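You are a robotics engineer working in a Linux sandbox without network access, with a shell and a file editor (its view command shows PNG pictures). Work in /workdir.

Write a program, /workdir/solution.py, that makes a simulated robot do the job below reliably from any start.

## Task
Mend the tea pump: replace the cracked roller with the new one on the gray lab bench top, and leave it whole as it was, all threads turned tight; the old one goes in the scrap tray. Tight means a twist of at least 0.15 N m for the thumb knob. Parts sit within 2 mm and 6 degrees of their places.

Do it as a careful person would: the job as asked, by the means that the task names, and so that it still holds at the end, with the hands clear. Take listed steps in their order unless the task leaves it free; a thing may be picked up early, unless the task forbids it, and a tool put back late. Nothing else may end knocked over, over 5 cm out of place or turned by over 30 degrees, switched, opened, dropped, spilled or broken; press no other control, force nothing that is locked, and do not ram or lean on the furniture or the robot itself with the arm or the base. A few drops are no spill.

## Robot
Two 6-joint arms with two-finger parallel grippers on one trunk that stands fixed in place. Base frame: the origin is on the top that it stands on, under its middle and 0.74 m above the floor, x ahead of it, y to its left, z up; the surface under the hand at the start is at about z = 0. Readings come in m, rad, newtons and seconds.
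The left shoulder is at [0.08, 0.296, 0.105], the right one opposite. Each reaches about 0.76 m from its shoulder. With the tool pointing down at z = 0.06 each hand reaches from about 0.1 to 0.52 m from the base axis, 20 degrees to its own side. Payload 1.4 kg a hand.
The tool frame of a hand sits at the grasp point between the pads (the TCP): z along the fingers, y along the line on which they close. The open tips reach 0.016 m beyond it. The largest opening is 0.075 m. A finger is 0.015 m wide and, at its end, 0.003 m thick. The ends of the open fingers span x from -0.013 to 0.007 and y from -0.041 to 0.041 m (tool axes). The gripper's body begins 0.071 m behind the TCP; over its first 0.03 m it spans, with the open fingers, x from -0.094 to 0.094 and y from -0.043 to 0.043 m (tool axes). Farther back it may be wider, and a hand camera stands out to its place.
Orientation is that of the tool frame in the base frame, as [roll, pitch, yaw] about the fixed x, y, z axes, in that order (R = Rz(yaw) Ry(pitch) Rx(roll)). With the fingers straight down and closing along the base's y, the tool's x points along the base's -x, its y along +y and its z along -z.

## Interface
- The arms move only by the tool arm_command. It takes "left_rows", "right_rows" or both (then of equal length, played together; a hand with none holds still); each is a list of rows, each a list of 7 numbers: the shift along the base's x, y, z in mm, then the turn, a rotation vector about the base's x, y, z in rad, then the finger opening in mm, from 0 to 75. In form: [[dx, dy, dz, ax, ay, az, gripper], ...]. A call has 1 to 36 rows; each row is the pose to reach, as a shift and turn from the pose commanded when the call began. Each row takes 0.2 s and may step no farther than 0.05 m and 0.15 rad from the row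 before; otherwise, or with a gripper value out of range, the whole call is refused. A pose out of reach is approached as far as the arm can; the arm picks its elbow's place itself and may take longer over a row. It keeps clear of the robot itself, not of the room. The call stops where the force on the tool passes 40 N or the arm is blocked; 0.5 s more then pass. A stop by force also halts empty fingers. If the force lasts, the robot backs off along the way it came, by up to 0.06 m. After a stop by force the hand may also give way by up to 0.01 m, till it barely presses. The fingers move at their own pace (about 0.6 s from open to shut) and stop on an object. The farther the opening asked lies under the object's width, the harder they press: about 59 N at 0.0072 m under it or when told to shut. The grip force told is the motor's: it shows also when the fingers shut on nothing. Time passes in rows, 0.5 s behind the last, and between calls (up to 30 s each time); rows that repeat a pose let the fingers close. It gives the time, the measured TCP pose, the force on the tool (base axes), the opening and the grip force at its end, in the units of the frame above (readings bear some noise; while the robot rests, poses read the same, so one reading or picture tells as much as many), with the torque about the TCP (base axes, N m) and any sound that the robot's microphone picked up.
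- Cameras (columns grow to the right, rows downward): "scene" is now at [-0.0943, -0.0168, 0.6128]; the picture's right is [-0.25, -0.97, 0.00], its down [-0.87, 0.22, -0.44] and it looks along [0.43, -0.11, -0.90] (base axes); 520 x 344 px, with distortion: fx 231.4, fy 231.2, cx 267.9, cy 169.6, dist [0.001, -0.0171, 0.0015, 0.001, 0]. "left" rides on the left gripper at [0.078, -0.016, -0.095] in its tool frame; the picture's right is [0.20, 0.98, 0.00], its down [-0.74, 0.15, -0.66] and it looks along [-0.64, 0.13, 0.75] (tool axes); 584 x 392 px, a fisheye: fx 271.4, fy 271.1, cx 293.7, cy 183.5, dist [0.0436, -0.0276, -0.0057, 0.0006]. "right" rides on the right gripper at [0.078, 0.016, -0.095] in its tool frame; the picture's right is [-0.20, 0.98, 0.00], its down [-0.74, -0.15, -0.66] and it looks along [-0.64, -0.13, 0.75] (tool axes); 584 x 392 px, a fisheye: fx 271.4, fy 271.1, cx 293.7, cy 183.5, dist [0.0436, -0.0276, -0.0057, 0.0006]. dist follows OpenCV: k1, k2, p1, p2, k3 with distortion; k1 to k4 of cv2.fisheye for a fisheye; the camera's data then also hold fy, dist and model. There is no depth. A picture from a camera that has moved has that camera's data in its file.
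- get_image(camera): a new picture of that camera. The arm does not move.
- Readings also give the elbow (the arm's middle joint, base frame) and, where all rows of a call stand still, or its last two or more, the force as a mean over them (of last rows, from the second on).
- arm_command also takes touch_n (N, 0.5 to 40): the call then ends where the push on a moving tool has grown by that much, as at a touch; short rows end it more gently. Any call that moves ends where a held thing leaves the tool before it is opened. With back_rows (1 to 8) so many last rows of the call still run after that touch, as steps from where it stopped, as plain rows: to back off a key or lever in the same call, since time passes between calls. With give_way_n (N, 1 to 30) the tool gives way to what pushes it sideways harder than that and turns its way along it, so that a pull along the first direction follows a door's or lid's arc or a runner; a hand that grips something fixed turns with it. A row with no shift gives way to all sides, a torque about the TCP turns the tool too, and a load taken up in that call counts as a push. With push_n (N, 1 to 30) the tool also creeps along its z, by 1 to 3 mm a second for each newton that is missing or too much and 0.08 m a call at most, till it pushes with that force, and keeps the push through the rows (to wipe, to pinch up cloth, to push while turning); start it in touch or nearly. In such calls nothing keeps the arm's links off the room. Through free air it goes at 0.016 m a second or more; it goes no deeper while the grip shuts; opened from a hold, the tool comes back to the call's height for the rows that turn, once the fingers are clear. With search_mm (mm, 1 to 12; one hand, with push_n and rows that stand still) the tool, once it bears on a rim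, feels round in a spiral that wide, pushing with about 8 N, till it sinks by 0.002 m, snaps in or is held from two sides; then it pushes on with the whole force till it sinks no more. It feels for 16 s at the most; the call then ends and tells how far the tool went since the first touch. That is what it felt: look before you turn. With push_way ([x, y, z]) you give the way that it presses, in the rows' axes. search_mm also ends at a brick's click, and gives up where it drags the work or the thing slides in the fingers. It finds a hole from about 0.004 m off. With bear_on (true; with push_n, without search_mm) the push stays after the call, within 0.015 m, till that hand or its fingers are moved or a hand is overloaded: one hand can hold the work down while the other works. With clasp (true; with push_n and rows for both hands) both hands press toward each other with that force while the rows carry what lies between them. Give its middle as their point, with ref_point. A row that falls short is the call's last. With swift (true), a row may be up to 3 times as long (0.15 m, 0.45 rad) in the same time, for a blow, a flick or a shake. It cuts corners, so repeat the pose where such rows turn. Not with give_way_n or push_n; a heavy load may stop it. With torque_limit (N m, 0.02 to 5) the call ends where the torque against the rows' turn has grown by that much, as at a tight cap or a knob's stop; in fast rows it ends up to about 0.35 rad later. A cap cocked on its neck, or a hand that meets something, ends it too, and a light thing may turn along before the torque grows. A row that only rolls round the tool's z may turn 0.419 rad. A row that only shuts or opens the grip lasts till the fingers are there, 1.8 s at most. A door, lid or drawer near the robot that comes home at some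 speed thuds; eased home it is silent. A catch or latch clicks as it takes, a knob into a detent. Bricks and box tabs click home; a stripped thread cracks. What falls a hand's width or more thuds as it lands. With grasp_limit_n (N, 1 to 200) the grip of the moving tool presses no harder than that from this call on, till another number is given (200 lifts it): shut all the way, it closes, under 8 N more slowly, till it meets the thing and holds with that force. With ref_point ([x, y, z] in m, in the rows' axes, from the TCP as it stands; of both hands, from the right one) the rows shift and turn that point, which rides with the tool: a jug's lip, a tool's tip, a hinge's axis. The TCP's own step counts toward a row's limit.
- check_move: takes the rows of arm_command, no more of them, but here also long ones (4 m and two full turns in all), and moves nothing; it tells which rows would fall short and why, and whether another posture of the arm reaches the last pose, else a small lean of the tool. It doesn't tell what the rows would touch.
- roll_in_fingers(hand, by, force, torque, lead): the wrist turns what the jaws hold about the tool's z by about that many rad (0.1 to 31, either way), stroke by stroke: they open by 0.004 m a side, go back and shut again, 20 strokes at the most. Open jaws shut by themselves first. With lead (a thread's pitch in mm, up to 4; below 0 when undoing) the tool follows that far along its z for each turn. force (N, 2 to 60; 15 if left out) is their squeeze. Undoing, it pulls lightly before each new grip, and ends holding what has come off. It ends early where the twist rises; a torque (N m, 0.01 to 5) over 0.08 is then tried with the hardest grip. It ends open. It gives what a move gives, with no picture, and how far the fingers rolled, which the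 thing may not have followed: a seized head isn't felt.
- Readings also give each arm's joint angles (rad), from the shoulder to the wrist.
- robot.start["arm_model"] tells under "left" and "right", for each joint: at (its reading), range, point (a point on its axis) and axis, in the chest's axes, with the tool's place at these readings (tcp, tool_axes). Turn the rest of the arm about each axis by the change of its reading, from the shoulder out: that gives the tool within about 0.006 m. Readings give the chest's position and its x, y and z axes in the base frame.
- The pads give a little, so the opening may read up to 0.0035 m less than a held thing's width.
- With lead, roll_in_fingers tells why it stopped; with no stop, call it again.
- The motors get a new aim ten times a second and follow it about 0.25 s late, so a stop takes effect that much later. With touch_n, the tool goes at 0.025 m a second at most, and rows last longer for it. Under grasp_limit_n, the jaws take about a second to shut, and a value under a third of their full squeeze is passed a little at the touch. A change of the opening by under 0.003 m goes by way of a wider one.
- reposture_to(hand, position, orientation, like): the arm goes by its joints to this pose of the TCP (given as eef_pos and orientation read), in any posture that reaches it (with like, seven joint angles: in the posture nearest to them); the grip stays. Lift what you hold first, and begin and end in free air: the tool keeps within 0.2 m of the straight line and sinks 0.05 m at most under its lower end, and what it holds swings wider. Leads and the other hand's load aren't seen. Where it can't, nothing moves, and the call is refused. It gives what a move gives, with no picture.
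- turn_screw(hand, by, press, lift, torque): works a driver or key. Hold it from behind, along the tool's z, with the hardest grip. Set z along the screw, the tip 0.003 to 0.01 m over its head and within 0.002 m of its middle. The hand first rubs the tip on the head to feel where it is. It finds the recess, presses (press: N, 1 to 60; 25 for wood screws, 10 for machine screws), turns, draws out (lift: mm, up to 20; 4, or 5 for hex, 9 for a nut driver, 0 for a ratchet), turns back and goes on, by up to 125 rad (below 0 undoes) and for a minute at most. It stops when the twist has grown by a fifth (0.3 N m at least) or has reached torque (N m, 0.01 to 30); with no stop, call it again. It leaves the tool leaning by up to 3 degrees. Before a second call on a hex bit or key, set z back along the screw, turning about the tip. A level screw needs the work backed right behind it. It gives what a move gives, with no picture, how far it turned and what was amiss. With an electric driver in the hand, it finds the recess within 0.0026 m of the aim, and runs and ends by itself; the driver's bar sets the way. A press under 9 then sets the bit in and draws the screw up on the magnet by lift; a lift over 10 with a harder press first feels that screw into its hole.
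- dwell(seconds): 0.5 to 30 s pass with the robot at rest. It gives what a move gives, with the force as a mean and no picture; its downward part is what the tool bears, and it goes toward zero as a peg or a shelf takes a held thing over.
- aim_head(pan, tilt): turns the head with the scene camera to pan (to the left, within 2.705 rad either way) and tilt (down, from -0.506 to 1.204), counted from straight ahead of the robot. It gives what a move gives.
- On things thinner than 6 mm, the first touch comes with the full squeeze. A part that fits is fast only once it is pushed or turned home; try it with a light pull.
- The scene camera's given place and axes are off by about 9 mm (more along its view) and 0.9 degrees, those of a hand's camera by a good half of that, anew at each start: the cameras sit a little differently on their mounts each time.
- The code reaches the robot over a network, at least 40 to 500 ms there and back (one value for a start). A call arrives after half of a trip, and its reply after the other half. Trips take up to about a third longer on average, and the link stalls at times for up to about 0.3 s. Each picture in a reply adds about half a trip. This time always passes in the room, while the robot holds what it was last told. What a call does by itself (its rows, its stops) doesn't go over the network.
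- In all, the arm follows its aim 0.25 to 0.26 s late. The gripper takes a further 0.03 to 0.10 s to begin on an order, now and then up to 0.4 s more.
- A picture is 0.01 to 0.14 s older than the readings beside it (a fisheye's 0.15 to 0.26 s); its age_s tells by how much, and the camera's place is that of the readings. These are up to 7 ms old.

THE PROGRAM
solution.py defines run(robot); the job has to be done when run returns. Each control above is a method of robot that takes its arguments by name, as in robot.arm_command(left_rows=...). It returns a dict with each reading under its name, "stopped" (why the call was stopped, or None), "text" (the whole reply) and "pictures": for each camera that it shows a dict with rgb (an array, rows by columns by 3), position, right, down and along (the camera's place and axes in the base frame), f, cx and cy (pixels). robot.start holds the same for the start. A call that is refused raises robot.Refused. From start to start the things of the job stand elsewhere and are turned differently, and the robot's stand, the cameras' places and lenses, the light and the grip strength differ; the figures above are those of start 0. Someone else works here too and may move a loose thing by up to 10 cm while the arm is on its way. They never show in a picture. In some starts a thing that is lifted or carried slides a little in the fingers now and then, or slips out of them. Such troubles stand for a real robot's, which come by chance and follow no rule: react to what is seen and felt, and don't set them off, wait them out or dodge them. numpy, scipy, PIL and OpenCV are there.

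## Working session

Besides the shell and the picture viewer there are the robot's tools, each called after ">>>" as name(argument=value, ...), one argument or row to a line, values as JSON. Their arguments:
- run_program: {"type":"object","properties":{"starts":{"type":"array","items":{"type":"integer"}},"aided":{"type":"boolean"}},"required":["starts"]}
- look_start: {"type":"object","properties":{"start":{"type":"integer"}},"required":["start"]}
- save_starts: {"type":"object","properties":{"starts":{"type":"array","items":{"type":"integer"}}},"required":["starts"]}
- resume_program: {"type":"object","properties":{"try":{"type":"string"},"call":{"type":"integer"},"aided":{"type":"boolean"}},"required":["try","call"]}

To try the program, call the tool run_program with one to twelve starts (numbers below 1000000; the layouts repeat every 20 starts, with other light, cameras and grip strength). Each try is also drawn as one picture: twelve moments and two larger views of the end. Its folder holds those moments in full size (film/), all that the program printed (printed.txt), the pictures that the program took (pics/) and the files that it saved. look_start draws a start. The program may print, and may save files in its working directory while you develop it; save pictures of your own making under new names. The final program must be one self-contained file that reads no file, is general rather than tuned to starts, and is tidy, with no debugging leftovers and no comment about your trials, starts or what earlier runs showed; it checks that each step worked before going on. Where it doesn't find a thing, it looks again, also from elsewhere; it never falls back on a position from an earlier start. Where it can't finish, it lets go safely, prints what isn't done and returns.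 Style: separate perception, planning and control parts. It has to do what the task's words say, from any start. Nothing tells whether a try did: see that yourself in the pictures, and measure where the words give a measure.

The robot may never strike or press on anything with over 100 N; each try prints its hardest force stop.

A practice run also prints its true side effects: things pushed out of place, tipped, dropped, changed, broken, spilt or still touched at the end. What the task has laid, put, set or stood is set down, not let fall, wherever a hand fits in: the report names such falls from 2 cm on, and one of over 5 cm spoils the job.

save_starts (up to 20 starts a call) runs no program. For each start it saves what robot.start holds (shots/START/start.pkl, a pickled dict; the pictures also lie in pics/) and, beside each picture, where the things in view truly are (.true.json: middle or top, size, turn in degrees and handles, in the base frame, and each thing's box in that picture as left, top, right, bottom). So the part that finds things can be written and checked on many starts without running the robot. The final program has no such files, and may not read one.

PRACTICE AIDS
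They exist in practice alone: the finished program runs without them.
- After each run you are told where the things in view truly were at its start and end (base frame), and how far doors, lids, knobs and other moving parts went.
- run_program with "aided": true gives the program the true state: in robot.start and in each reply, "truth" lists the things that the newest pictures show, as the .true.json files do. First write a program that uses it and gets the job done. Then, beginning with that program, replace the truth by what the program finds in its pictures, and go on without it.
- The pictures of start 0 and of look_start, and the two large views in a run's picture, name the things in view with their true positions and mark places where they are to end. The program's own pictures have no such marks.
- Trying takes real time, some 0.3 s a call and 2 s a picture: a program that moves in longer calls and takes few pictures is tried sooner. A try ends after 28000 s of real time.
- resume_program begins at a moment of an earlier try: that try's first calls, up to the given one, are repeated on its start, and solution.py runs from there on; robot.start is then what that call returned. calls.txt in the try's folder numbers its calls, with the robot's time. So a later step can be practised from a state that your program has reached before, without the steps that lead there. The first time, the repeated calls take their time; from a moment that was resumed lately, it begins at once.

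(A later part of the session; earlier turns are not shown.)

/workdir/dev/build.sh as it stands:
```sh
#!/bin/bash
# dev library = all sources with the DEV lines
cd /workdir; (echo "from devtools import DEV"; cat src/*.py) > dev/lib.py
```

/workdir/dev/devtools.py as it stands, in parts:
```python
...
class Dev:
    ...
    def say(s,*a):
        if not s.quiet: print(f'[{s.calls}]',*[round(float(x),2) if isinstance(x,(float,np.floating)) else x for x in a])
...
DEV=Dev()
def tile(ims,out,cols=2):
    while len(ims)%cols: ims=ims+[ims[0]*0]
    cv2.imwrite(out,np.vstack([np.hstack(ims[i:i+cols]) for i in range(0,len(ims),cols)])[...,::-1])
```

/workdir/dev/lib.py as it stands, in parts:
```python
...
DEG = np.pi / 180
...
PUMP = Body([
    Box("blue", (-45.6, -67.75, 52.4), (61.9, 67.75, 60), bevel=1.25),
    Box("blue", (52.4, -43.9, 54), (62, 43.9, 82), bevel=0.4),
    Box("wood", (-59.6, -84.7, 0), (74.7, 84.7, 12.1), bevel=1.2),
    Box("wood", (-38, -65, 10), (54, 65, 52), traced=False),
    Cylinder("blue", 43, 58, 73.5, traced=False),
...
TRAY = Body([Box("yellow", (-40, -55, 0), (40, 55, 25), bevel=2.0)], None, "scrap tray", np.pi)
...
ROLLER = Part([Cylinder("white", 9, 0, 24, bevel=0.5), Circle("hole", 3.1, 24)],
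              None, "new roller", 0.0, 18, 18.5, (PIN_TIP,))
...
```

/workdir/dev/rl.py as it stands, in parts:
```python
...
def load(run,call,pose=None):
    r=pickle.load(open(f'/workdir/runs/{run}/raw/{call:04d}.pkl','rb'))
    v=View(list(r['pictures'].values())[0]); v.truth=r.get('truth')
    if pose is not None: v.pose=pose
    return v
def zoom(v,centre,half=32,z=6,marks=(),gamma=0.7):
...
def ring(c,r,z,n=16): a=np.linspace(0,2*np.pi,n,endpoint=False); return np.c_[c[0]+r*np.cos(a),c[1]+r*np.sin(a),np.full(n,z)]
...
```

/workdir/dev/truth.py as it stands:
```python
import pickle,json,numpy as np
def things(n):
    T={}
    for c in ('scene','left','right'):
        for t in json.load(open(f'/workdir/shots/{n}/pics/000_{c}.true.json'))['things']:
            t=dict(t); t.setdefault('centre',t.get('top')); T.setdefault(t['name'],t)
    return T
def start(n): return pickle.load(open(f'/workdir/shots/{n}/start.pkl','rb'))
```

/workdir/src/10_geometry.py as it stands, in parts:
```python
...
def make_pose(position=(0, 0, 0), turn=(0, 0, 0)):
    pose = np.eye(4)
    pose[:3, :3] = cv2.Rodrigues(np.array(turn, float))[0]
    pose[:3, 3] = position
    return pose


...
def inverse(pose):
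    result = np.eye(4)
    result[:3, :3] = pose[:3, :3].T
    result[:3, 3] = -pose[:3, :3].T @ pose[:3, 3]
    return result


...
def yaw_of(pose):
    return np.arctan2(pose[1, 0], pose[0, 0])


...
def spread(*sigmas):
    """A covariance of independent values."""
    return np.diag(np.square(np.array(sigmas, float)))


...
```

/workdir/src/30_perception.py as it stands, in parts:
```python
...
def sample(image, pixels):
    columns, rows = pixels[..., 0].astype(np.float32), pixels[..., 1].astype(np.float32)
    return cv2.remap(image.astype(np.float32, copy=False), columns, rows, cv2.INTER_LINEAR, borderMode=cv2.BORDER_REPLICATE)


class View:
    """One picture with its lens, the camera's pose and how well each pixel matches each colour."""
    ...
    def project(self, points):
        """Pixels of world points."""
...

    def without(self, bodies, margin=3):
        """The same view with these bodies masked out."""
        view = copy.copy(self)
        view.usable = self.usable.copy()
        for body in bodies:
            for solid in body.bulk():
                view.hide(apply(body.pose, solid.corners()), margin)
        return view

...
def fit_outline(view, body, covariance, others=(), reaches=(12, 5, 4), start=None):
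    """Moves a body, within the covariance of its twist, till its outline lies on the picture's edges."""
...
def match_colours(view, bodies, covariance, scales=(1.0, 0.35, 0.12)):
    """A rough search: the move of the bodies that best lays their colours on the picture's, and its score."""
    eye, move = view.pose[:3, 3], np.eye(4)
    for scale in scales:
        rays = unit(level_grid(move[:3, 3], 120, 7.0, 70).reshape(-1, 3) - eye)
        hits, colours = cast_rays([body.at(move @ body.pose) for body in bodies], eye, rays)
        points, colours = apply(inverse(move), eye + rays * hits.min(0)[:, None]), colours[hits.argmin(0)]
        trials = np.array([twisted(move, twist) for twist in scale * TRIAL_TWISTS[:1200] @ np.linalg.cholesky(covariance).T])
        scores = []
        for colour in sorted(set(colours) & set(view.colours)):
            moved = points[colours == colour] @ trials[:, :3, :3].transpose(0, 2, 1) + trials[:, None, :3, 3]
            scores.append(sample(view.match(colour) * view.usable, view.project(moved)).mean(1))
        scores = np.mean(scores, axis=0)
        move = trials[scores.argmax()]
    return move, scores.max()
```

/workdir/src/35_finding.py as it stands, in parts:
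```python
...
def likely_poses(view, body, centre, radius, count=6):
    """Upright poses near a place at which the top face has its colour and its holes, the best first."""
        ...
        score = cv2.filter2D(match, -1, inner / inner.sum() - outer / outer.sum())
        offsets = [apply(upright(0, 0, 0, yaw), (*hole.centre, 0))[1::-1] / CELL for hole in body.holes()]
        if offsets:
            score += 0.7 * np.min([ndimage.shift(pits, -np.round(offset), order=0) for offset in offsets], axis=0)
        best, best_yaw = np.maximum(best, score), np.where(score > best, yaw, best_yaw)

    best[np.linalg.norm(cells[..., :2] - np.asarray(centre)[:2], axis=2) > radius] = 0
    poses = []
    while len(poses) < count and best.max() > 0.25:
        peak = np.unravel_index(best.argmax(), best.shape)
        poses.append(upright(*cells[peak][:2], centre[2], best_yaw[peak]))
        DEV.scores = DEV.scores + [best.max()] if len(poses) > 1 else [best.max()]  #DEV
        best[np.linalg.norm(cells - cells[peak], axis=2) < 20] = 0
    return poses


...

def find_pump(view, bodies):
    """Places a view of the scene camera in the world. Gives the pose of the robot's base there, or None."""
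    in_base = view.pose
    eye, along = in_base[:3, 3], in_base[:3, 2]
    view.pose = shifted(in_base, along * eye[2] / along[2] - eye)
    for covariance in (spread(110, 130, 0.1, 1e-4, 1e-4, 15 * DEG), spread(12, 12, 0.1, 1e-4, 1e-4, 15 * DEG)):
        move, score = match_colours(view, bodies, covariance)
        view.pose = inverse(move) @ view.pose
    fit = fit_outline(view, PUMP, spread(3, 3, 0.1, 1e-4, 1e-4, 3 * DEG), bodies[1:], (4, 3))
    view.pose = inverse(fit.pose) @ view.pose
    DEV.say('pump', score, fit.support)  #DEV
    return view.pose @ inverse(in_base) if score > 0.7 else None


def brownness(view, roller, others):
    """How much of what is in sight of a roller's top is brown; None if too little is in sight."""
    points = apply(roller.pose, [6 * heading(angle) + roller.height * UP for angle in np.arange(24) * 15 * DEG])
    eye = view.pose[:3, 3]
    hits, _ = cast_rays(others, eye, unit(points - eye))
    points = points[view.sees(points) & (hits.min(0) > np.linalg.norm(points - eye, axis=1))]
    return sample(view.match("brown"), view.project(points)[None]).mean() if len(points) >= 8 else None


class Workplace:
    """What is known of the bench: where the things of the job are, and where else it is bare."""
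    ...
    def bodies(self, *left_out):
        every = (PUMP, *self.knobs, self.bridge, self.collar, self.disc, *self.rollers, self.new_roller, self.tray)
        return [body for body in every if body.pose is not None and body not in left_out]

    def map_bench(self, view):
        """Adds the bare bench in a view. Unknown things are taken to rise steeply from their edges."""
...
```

View /workdir/v/a.png

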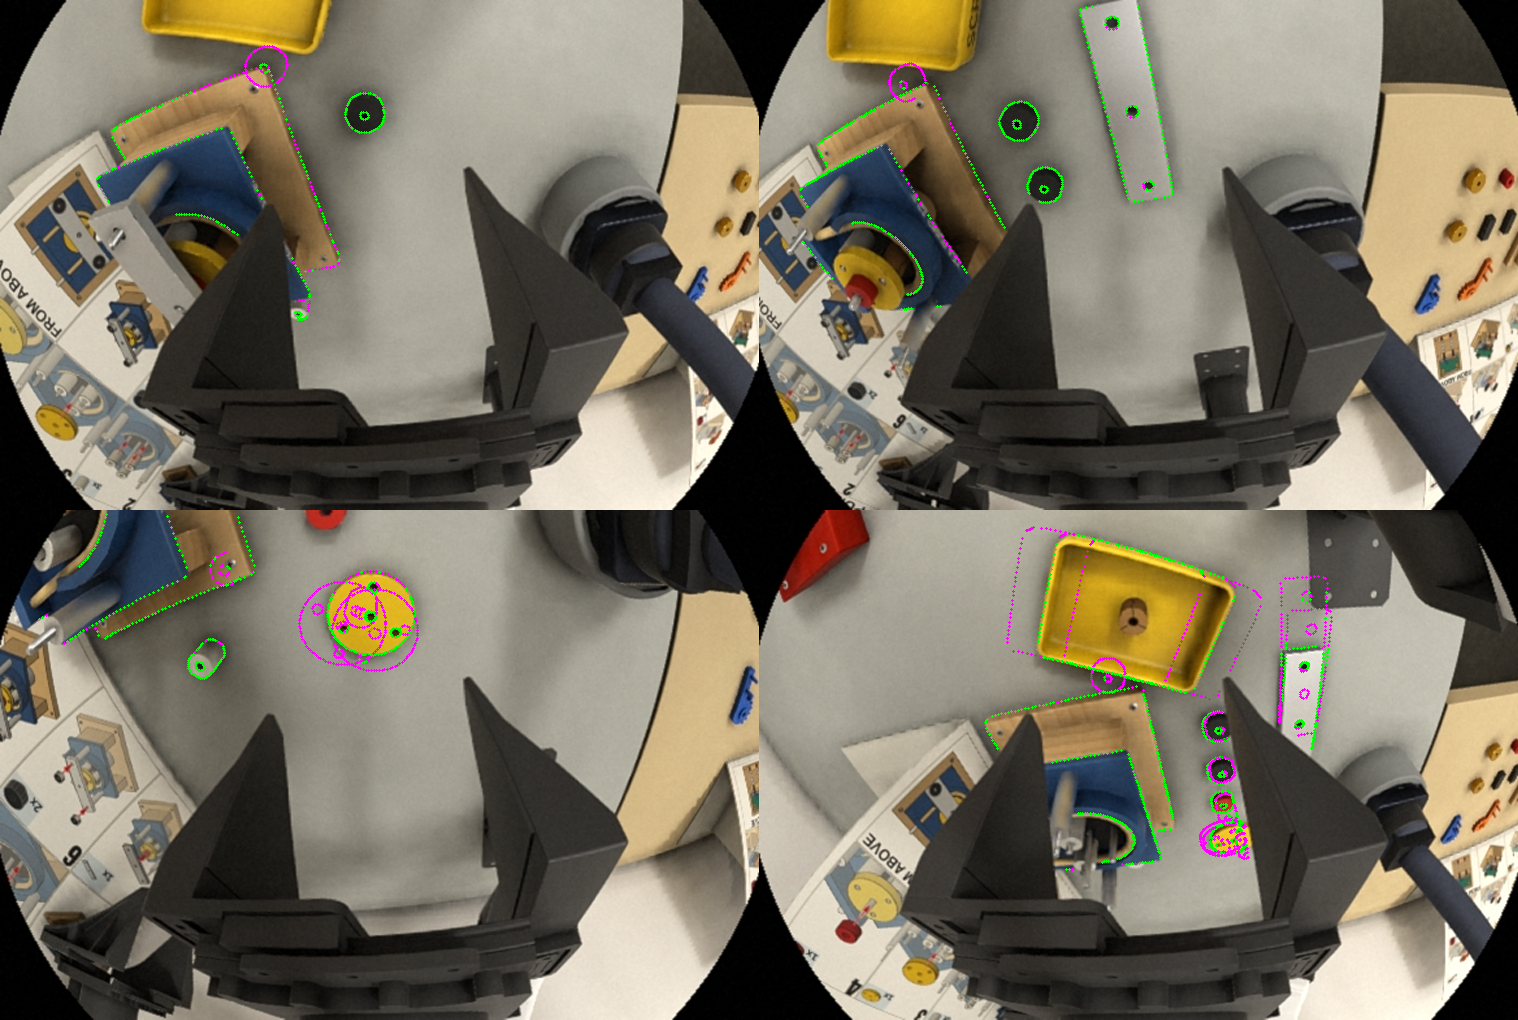

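```bash
cd /workdir; python3 - <<'E'
p='src/35_finding.py'; s=open(p).read()
a=s.index('def find_pump'); b=s.index('def brownness')
s=s[:a]+'''def find_pump(view, bodies):
    """The pose of the robot's base in the world, from a view that is placed in the base frame; or None."""
    for guess in likely_poses(view, PUMP, (280, 0, 0), 330, count=15):
        base = make_pose(-guess[:3, 3])
        for _ in range(2):
            move, score = match_colours(view.moved(base), bodies, spread(14, 14, 0.1, 1e-4, 1e-4, 15 * DEG))
            base = inverse(move) @ base
        DEV.say('pump', score)  #DEV
        if score > 0.72:
            fit = fit_outline(view.moved(base), PUMP, spread(3, 3, 0.1, 1e-4, 1e-4, 3 * DEG), bodies[1:], (4, 3))
            return inverse(fit.pose) @ base
    return None


'''+s[b:]
s=s.replace("best.max() > 0.25","best.max() > 0.15")
open(p,'w').write(s)
p='src/30_perception.py'; s=open(p).read()
s=s.replace('''    def without(self''','''    def moved(self, move):
        view = copy.copy(self)
        view.pose = move @ self.pose
        return view

    def without(self''')
open(p,'w').write(s)
E
bash dev/build.sh; cd dev; python3 - <<'E' | sed 's/np.float64//g' | cut -c1-150
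from ba import *
import rl
from truth import *
ims=[]
for n in range(20):
    st=start(n); w=Workplace(); v=View(st['pictures']['scene']); b=find_pump(v,w.bodies()); T=things(n); v=v.moved(b)
    print(n,b[:2,3]+np.array(T['bearing bridge']['centre'][:2])*1000,round(yaw_of(b)/DEG,1),end=' ')
    if n in (0,2,7,11,12,16):
        w.tray.pose=likely_poses(v.without(w.bodies()),TRAY,(0,0,0),400)[0]; w.new_roller.pose=likely_poses(v.without(w.bodies(),0),ROLLER,(0,0,0),400)[0]
        w.map_bench(v); im=sample(v.rgb,v.project(w.cells)); im[w.bare]*=[.7,1,.7]; im[...,2]=np.clip(im[...,2]*.3+w.clutter*1.5,0,255)
        ims.append(cv2.resize(im.astype(np.uint8).transpose(1,0,2)[::-1,::-1],(438,438)))
D={l[0]:l for l in L}
for c in (106,219,12):
    v=rl.load('007_start0',c,D[c][2]); o=(-285,75)
    ims.append(zoom(v,(*o,70),73,3,[(ring(o,r,z,24),col) for r,z,col in((48,0,(0,255,0)),(48,60,(255,0,0)),(42,130,(0,255,255)),(24,170,(255,255,0)))]))
tile(ims,'../v/a.png',3)
E
```

```text
[0] pump 0.84
0 [-3.56  7.99] 0.5 [0] pump 0.85
1 [-6.07 14.3 ] -1.4 [0] pump 0.88
2 [7.55 2.85] 0.1 [0] pump 0.85
3 [-25.44  -9.42] -0.3 [0] pump 0.68
[0] pump 0.68
[0] pump 0.68
[0] pump 0.69
[0] pump 0.68
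[0] pump 0.69
[0] pump 0.68
[0] pump 0.68
[0] pump 0.69
[0] pump 0.68
[0] pump 0.69
[0] pump 0.68
[0] pump 0.69
[0] pump 0.69
[0] pump 0.69Traceback (most recent call last):
  File "<stdin>", line 6, in <module>
  File "/workdir/dev/lib.py", line 476, in moved
    view.pose = move @ self.pose
                ~~~~~^~~~~~~~~~~
ValueError: matmul: Input operand 0 does not have enough dimensions (has 0, gufunc core with signature (n?,k),(k,m?)->(n?,m?) requires 1)
```

View /workdir/v/a.png

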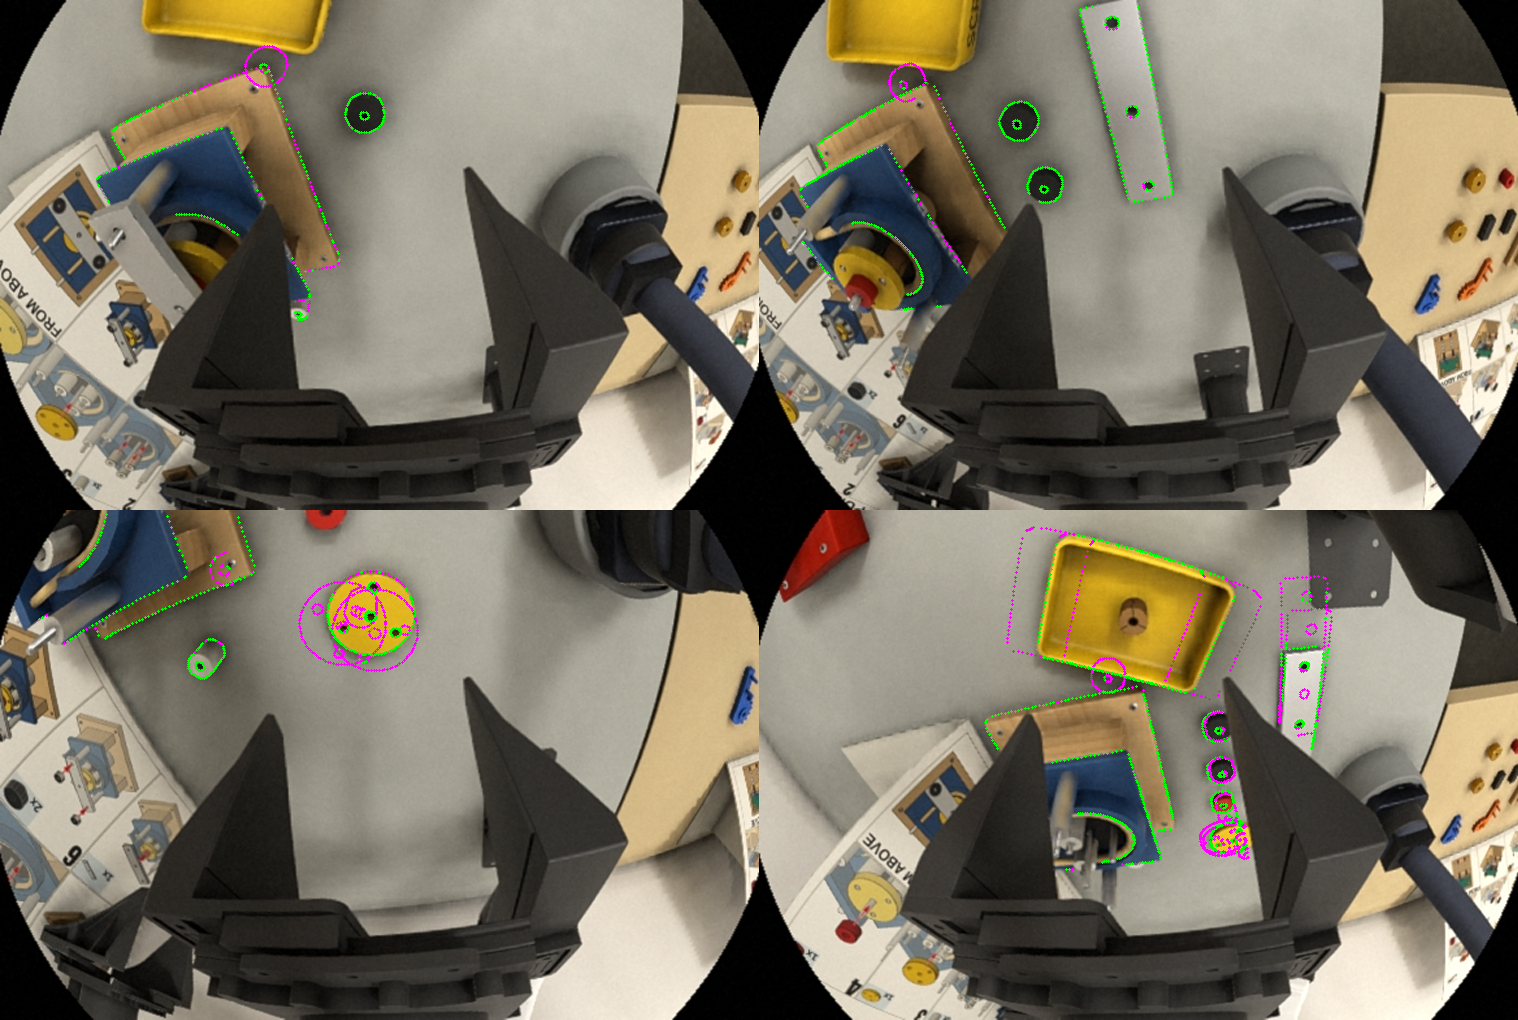

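```bash
cd /workdir; python3 - <<'E'
p='src/30_perception.py'; s=open(p).read()
s=s.replace("for colour in sorted(set(colours) & set(view.colours)):","for colour in (name for name in view.colours if (colours == name).sum() >= 6):")
open(p,'w').write(s)
E
bash dev/build.sh; cd dev; python3 - <<'E' | sed 's/np.float64//g' | cut -c1-150
from ba import *
import rl
from truth import *
ims=[]
for n in range(20):
    st=start(n); w=Workplace(); v=View(st['pictures']['scene']); b=find_pump(v,w.bodies()); T=things(n); v=v.moved(b)
    print(n,b[:2,3]+np.array(T['bearing bridge']['centre'][:2])*1000,round(yaw_of(b)/DEG,1),end=' ')
    if n in (0,2,7,11,12,16):
        w.tray.pose=likely_poses(v.without(w.bodies()),TRAY,(0,0,0),400)[0]; w.new_roller.pose=likely_poses(v.without(w.bodies(),0),ROLLER,(0,0,0),400)[0]
        w.map_bench(v); im=sample(v.rgb,v.project(w.cells)); im[w.bare]*=[.7,1,.7]; im[...,2]=np.clip(im[...,2]*.3+w.clutter*1.5,0,255)
        ims.append(cv2.resize(im.astype(np.uint8).transpose(1,0,2)[::-1,::-1],(438,438)))
D={l[0]:l for l in L}
for c in (106,219,12):
    v=rl.load('007_start0',c,D[c][2]); o=(-285,75)
    ims.append(zoom(v,(*o,70),73,3,[(ring(o,r,z,24),col) for r,z,col in((48,0,(0,255,0)),(48,60,(255,0,0)),(42,130,(0,255,255)),(24,170,(255,255,0)))]))
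tile(ims,'../v/c.png',3)
E
```

```text
[0] pump 0.84
0 [-3.56  7.99] 0.5 [0] pump 0.85
1 [-6.07 14.3 ] -1.4 [0] pump 0.88
2 [7.55 2.85] 0.1 [0] pump 0.85
3 [-25.44  -9.42] -0.3 [0] pump 0.86
4 [-11.58  -0.  ] 0.6 [0] pump 0.85
5 [-4.   -5.16] 0.6 [0] pump 0.87
6 [ 0.86 -0.56] -0.8 [0] pump 0.86
7 [-3.91  2.14] 0.4 [0] pump 0.87
8 [-18.27   5.95] -0.3 [0] pump 0.87
9 [-17.39  -0.22] 1.1 [0] pump 0.85
10 [10.72 -4.61] 0.1 [0] pump 0.87
11 [ 4.15 -6.83] -0.1 [0] pump 0.87
12 [-15.43   0.16] 0.5 [0] pump 0.84
13 [11.97 -3.41] 0.6 [0] pump 0.87
14 [-7.78  2.57] 0.1 [0] pump 0.86
15 [ 2.69 14.15] -0.3 [0] pump 0.87
16 [-6.01 -6.18] -0.4 [0] pump 0.85
17 [-6.16  9.09] -0.5 [0] pump 0.86
18 [ 6.07 -0.57] -1.5 [0] pump 0.88
19 [-4.01 -5.52] -0.5 
```

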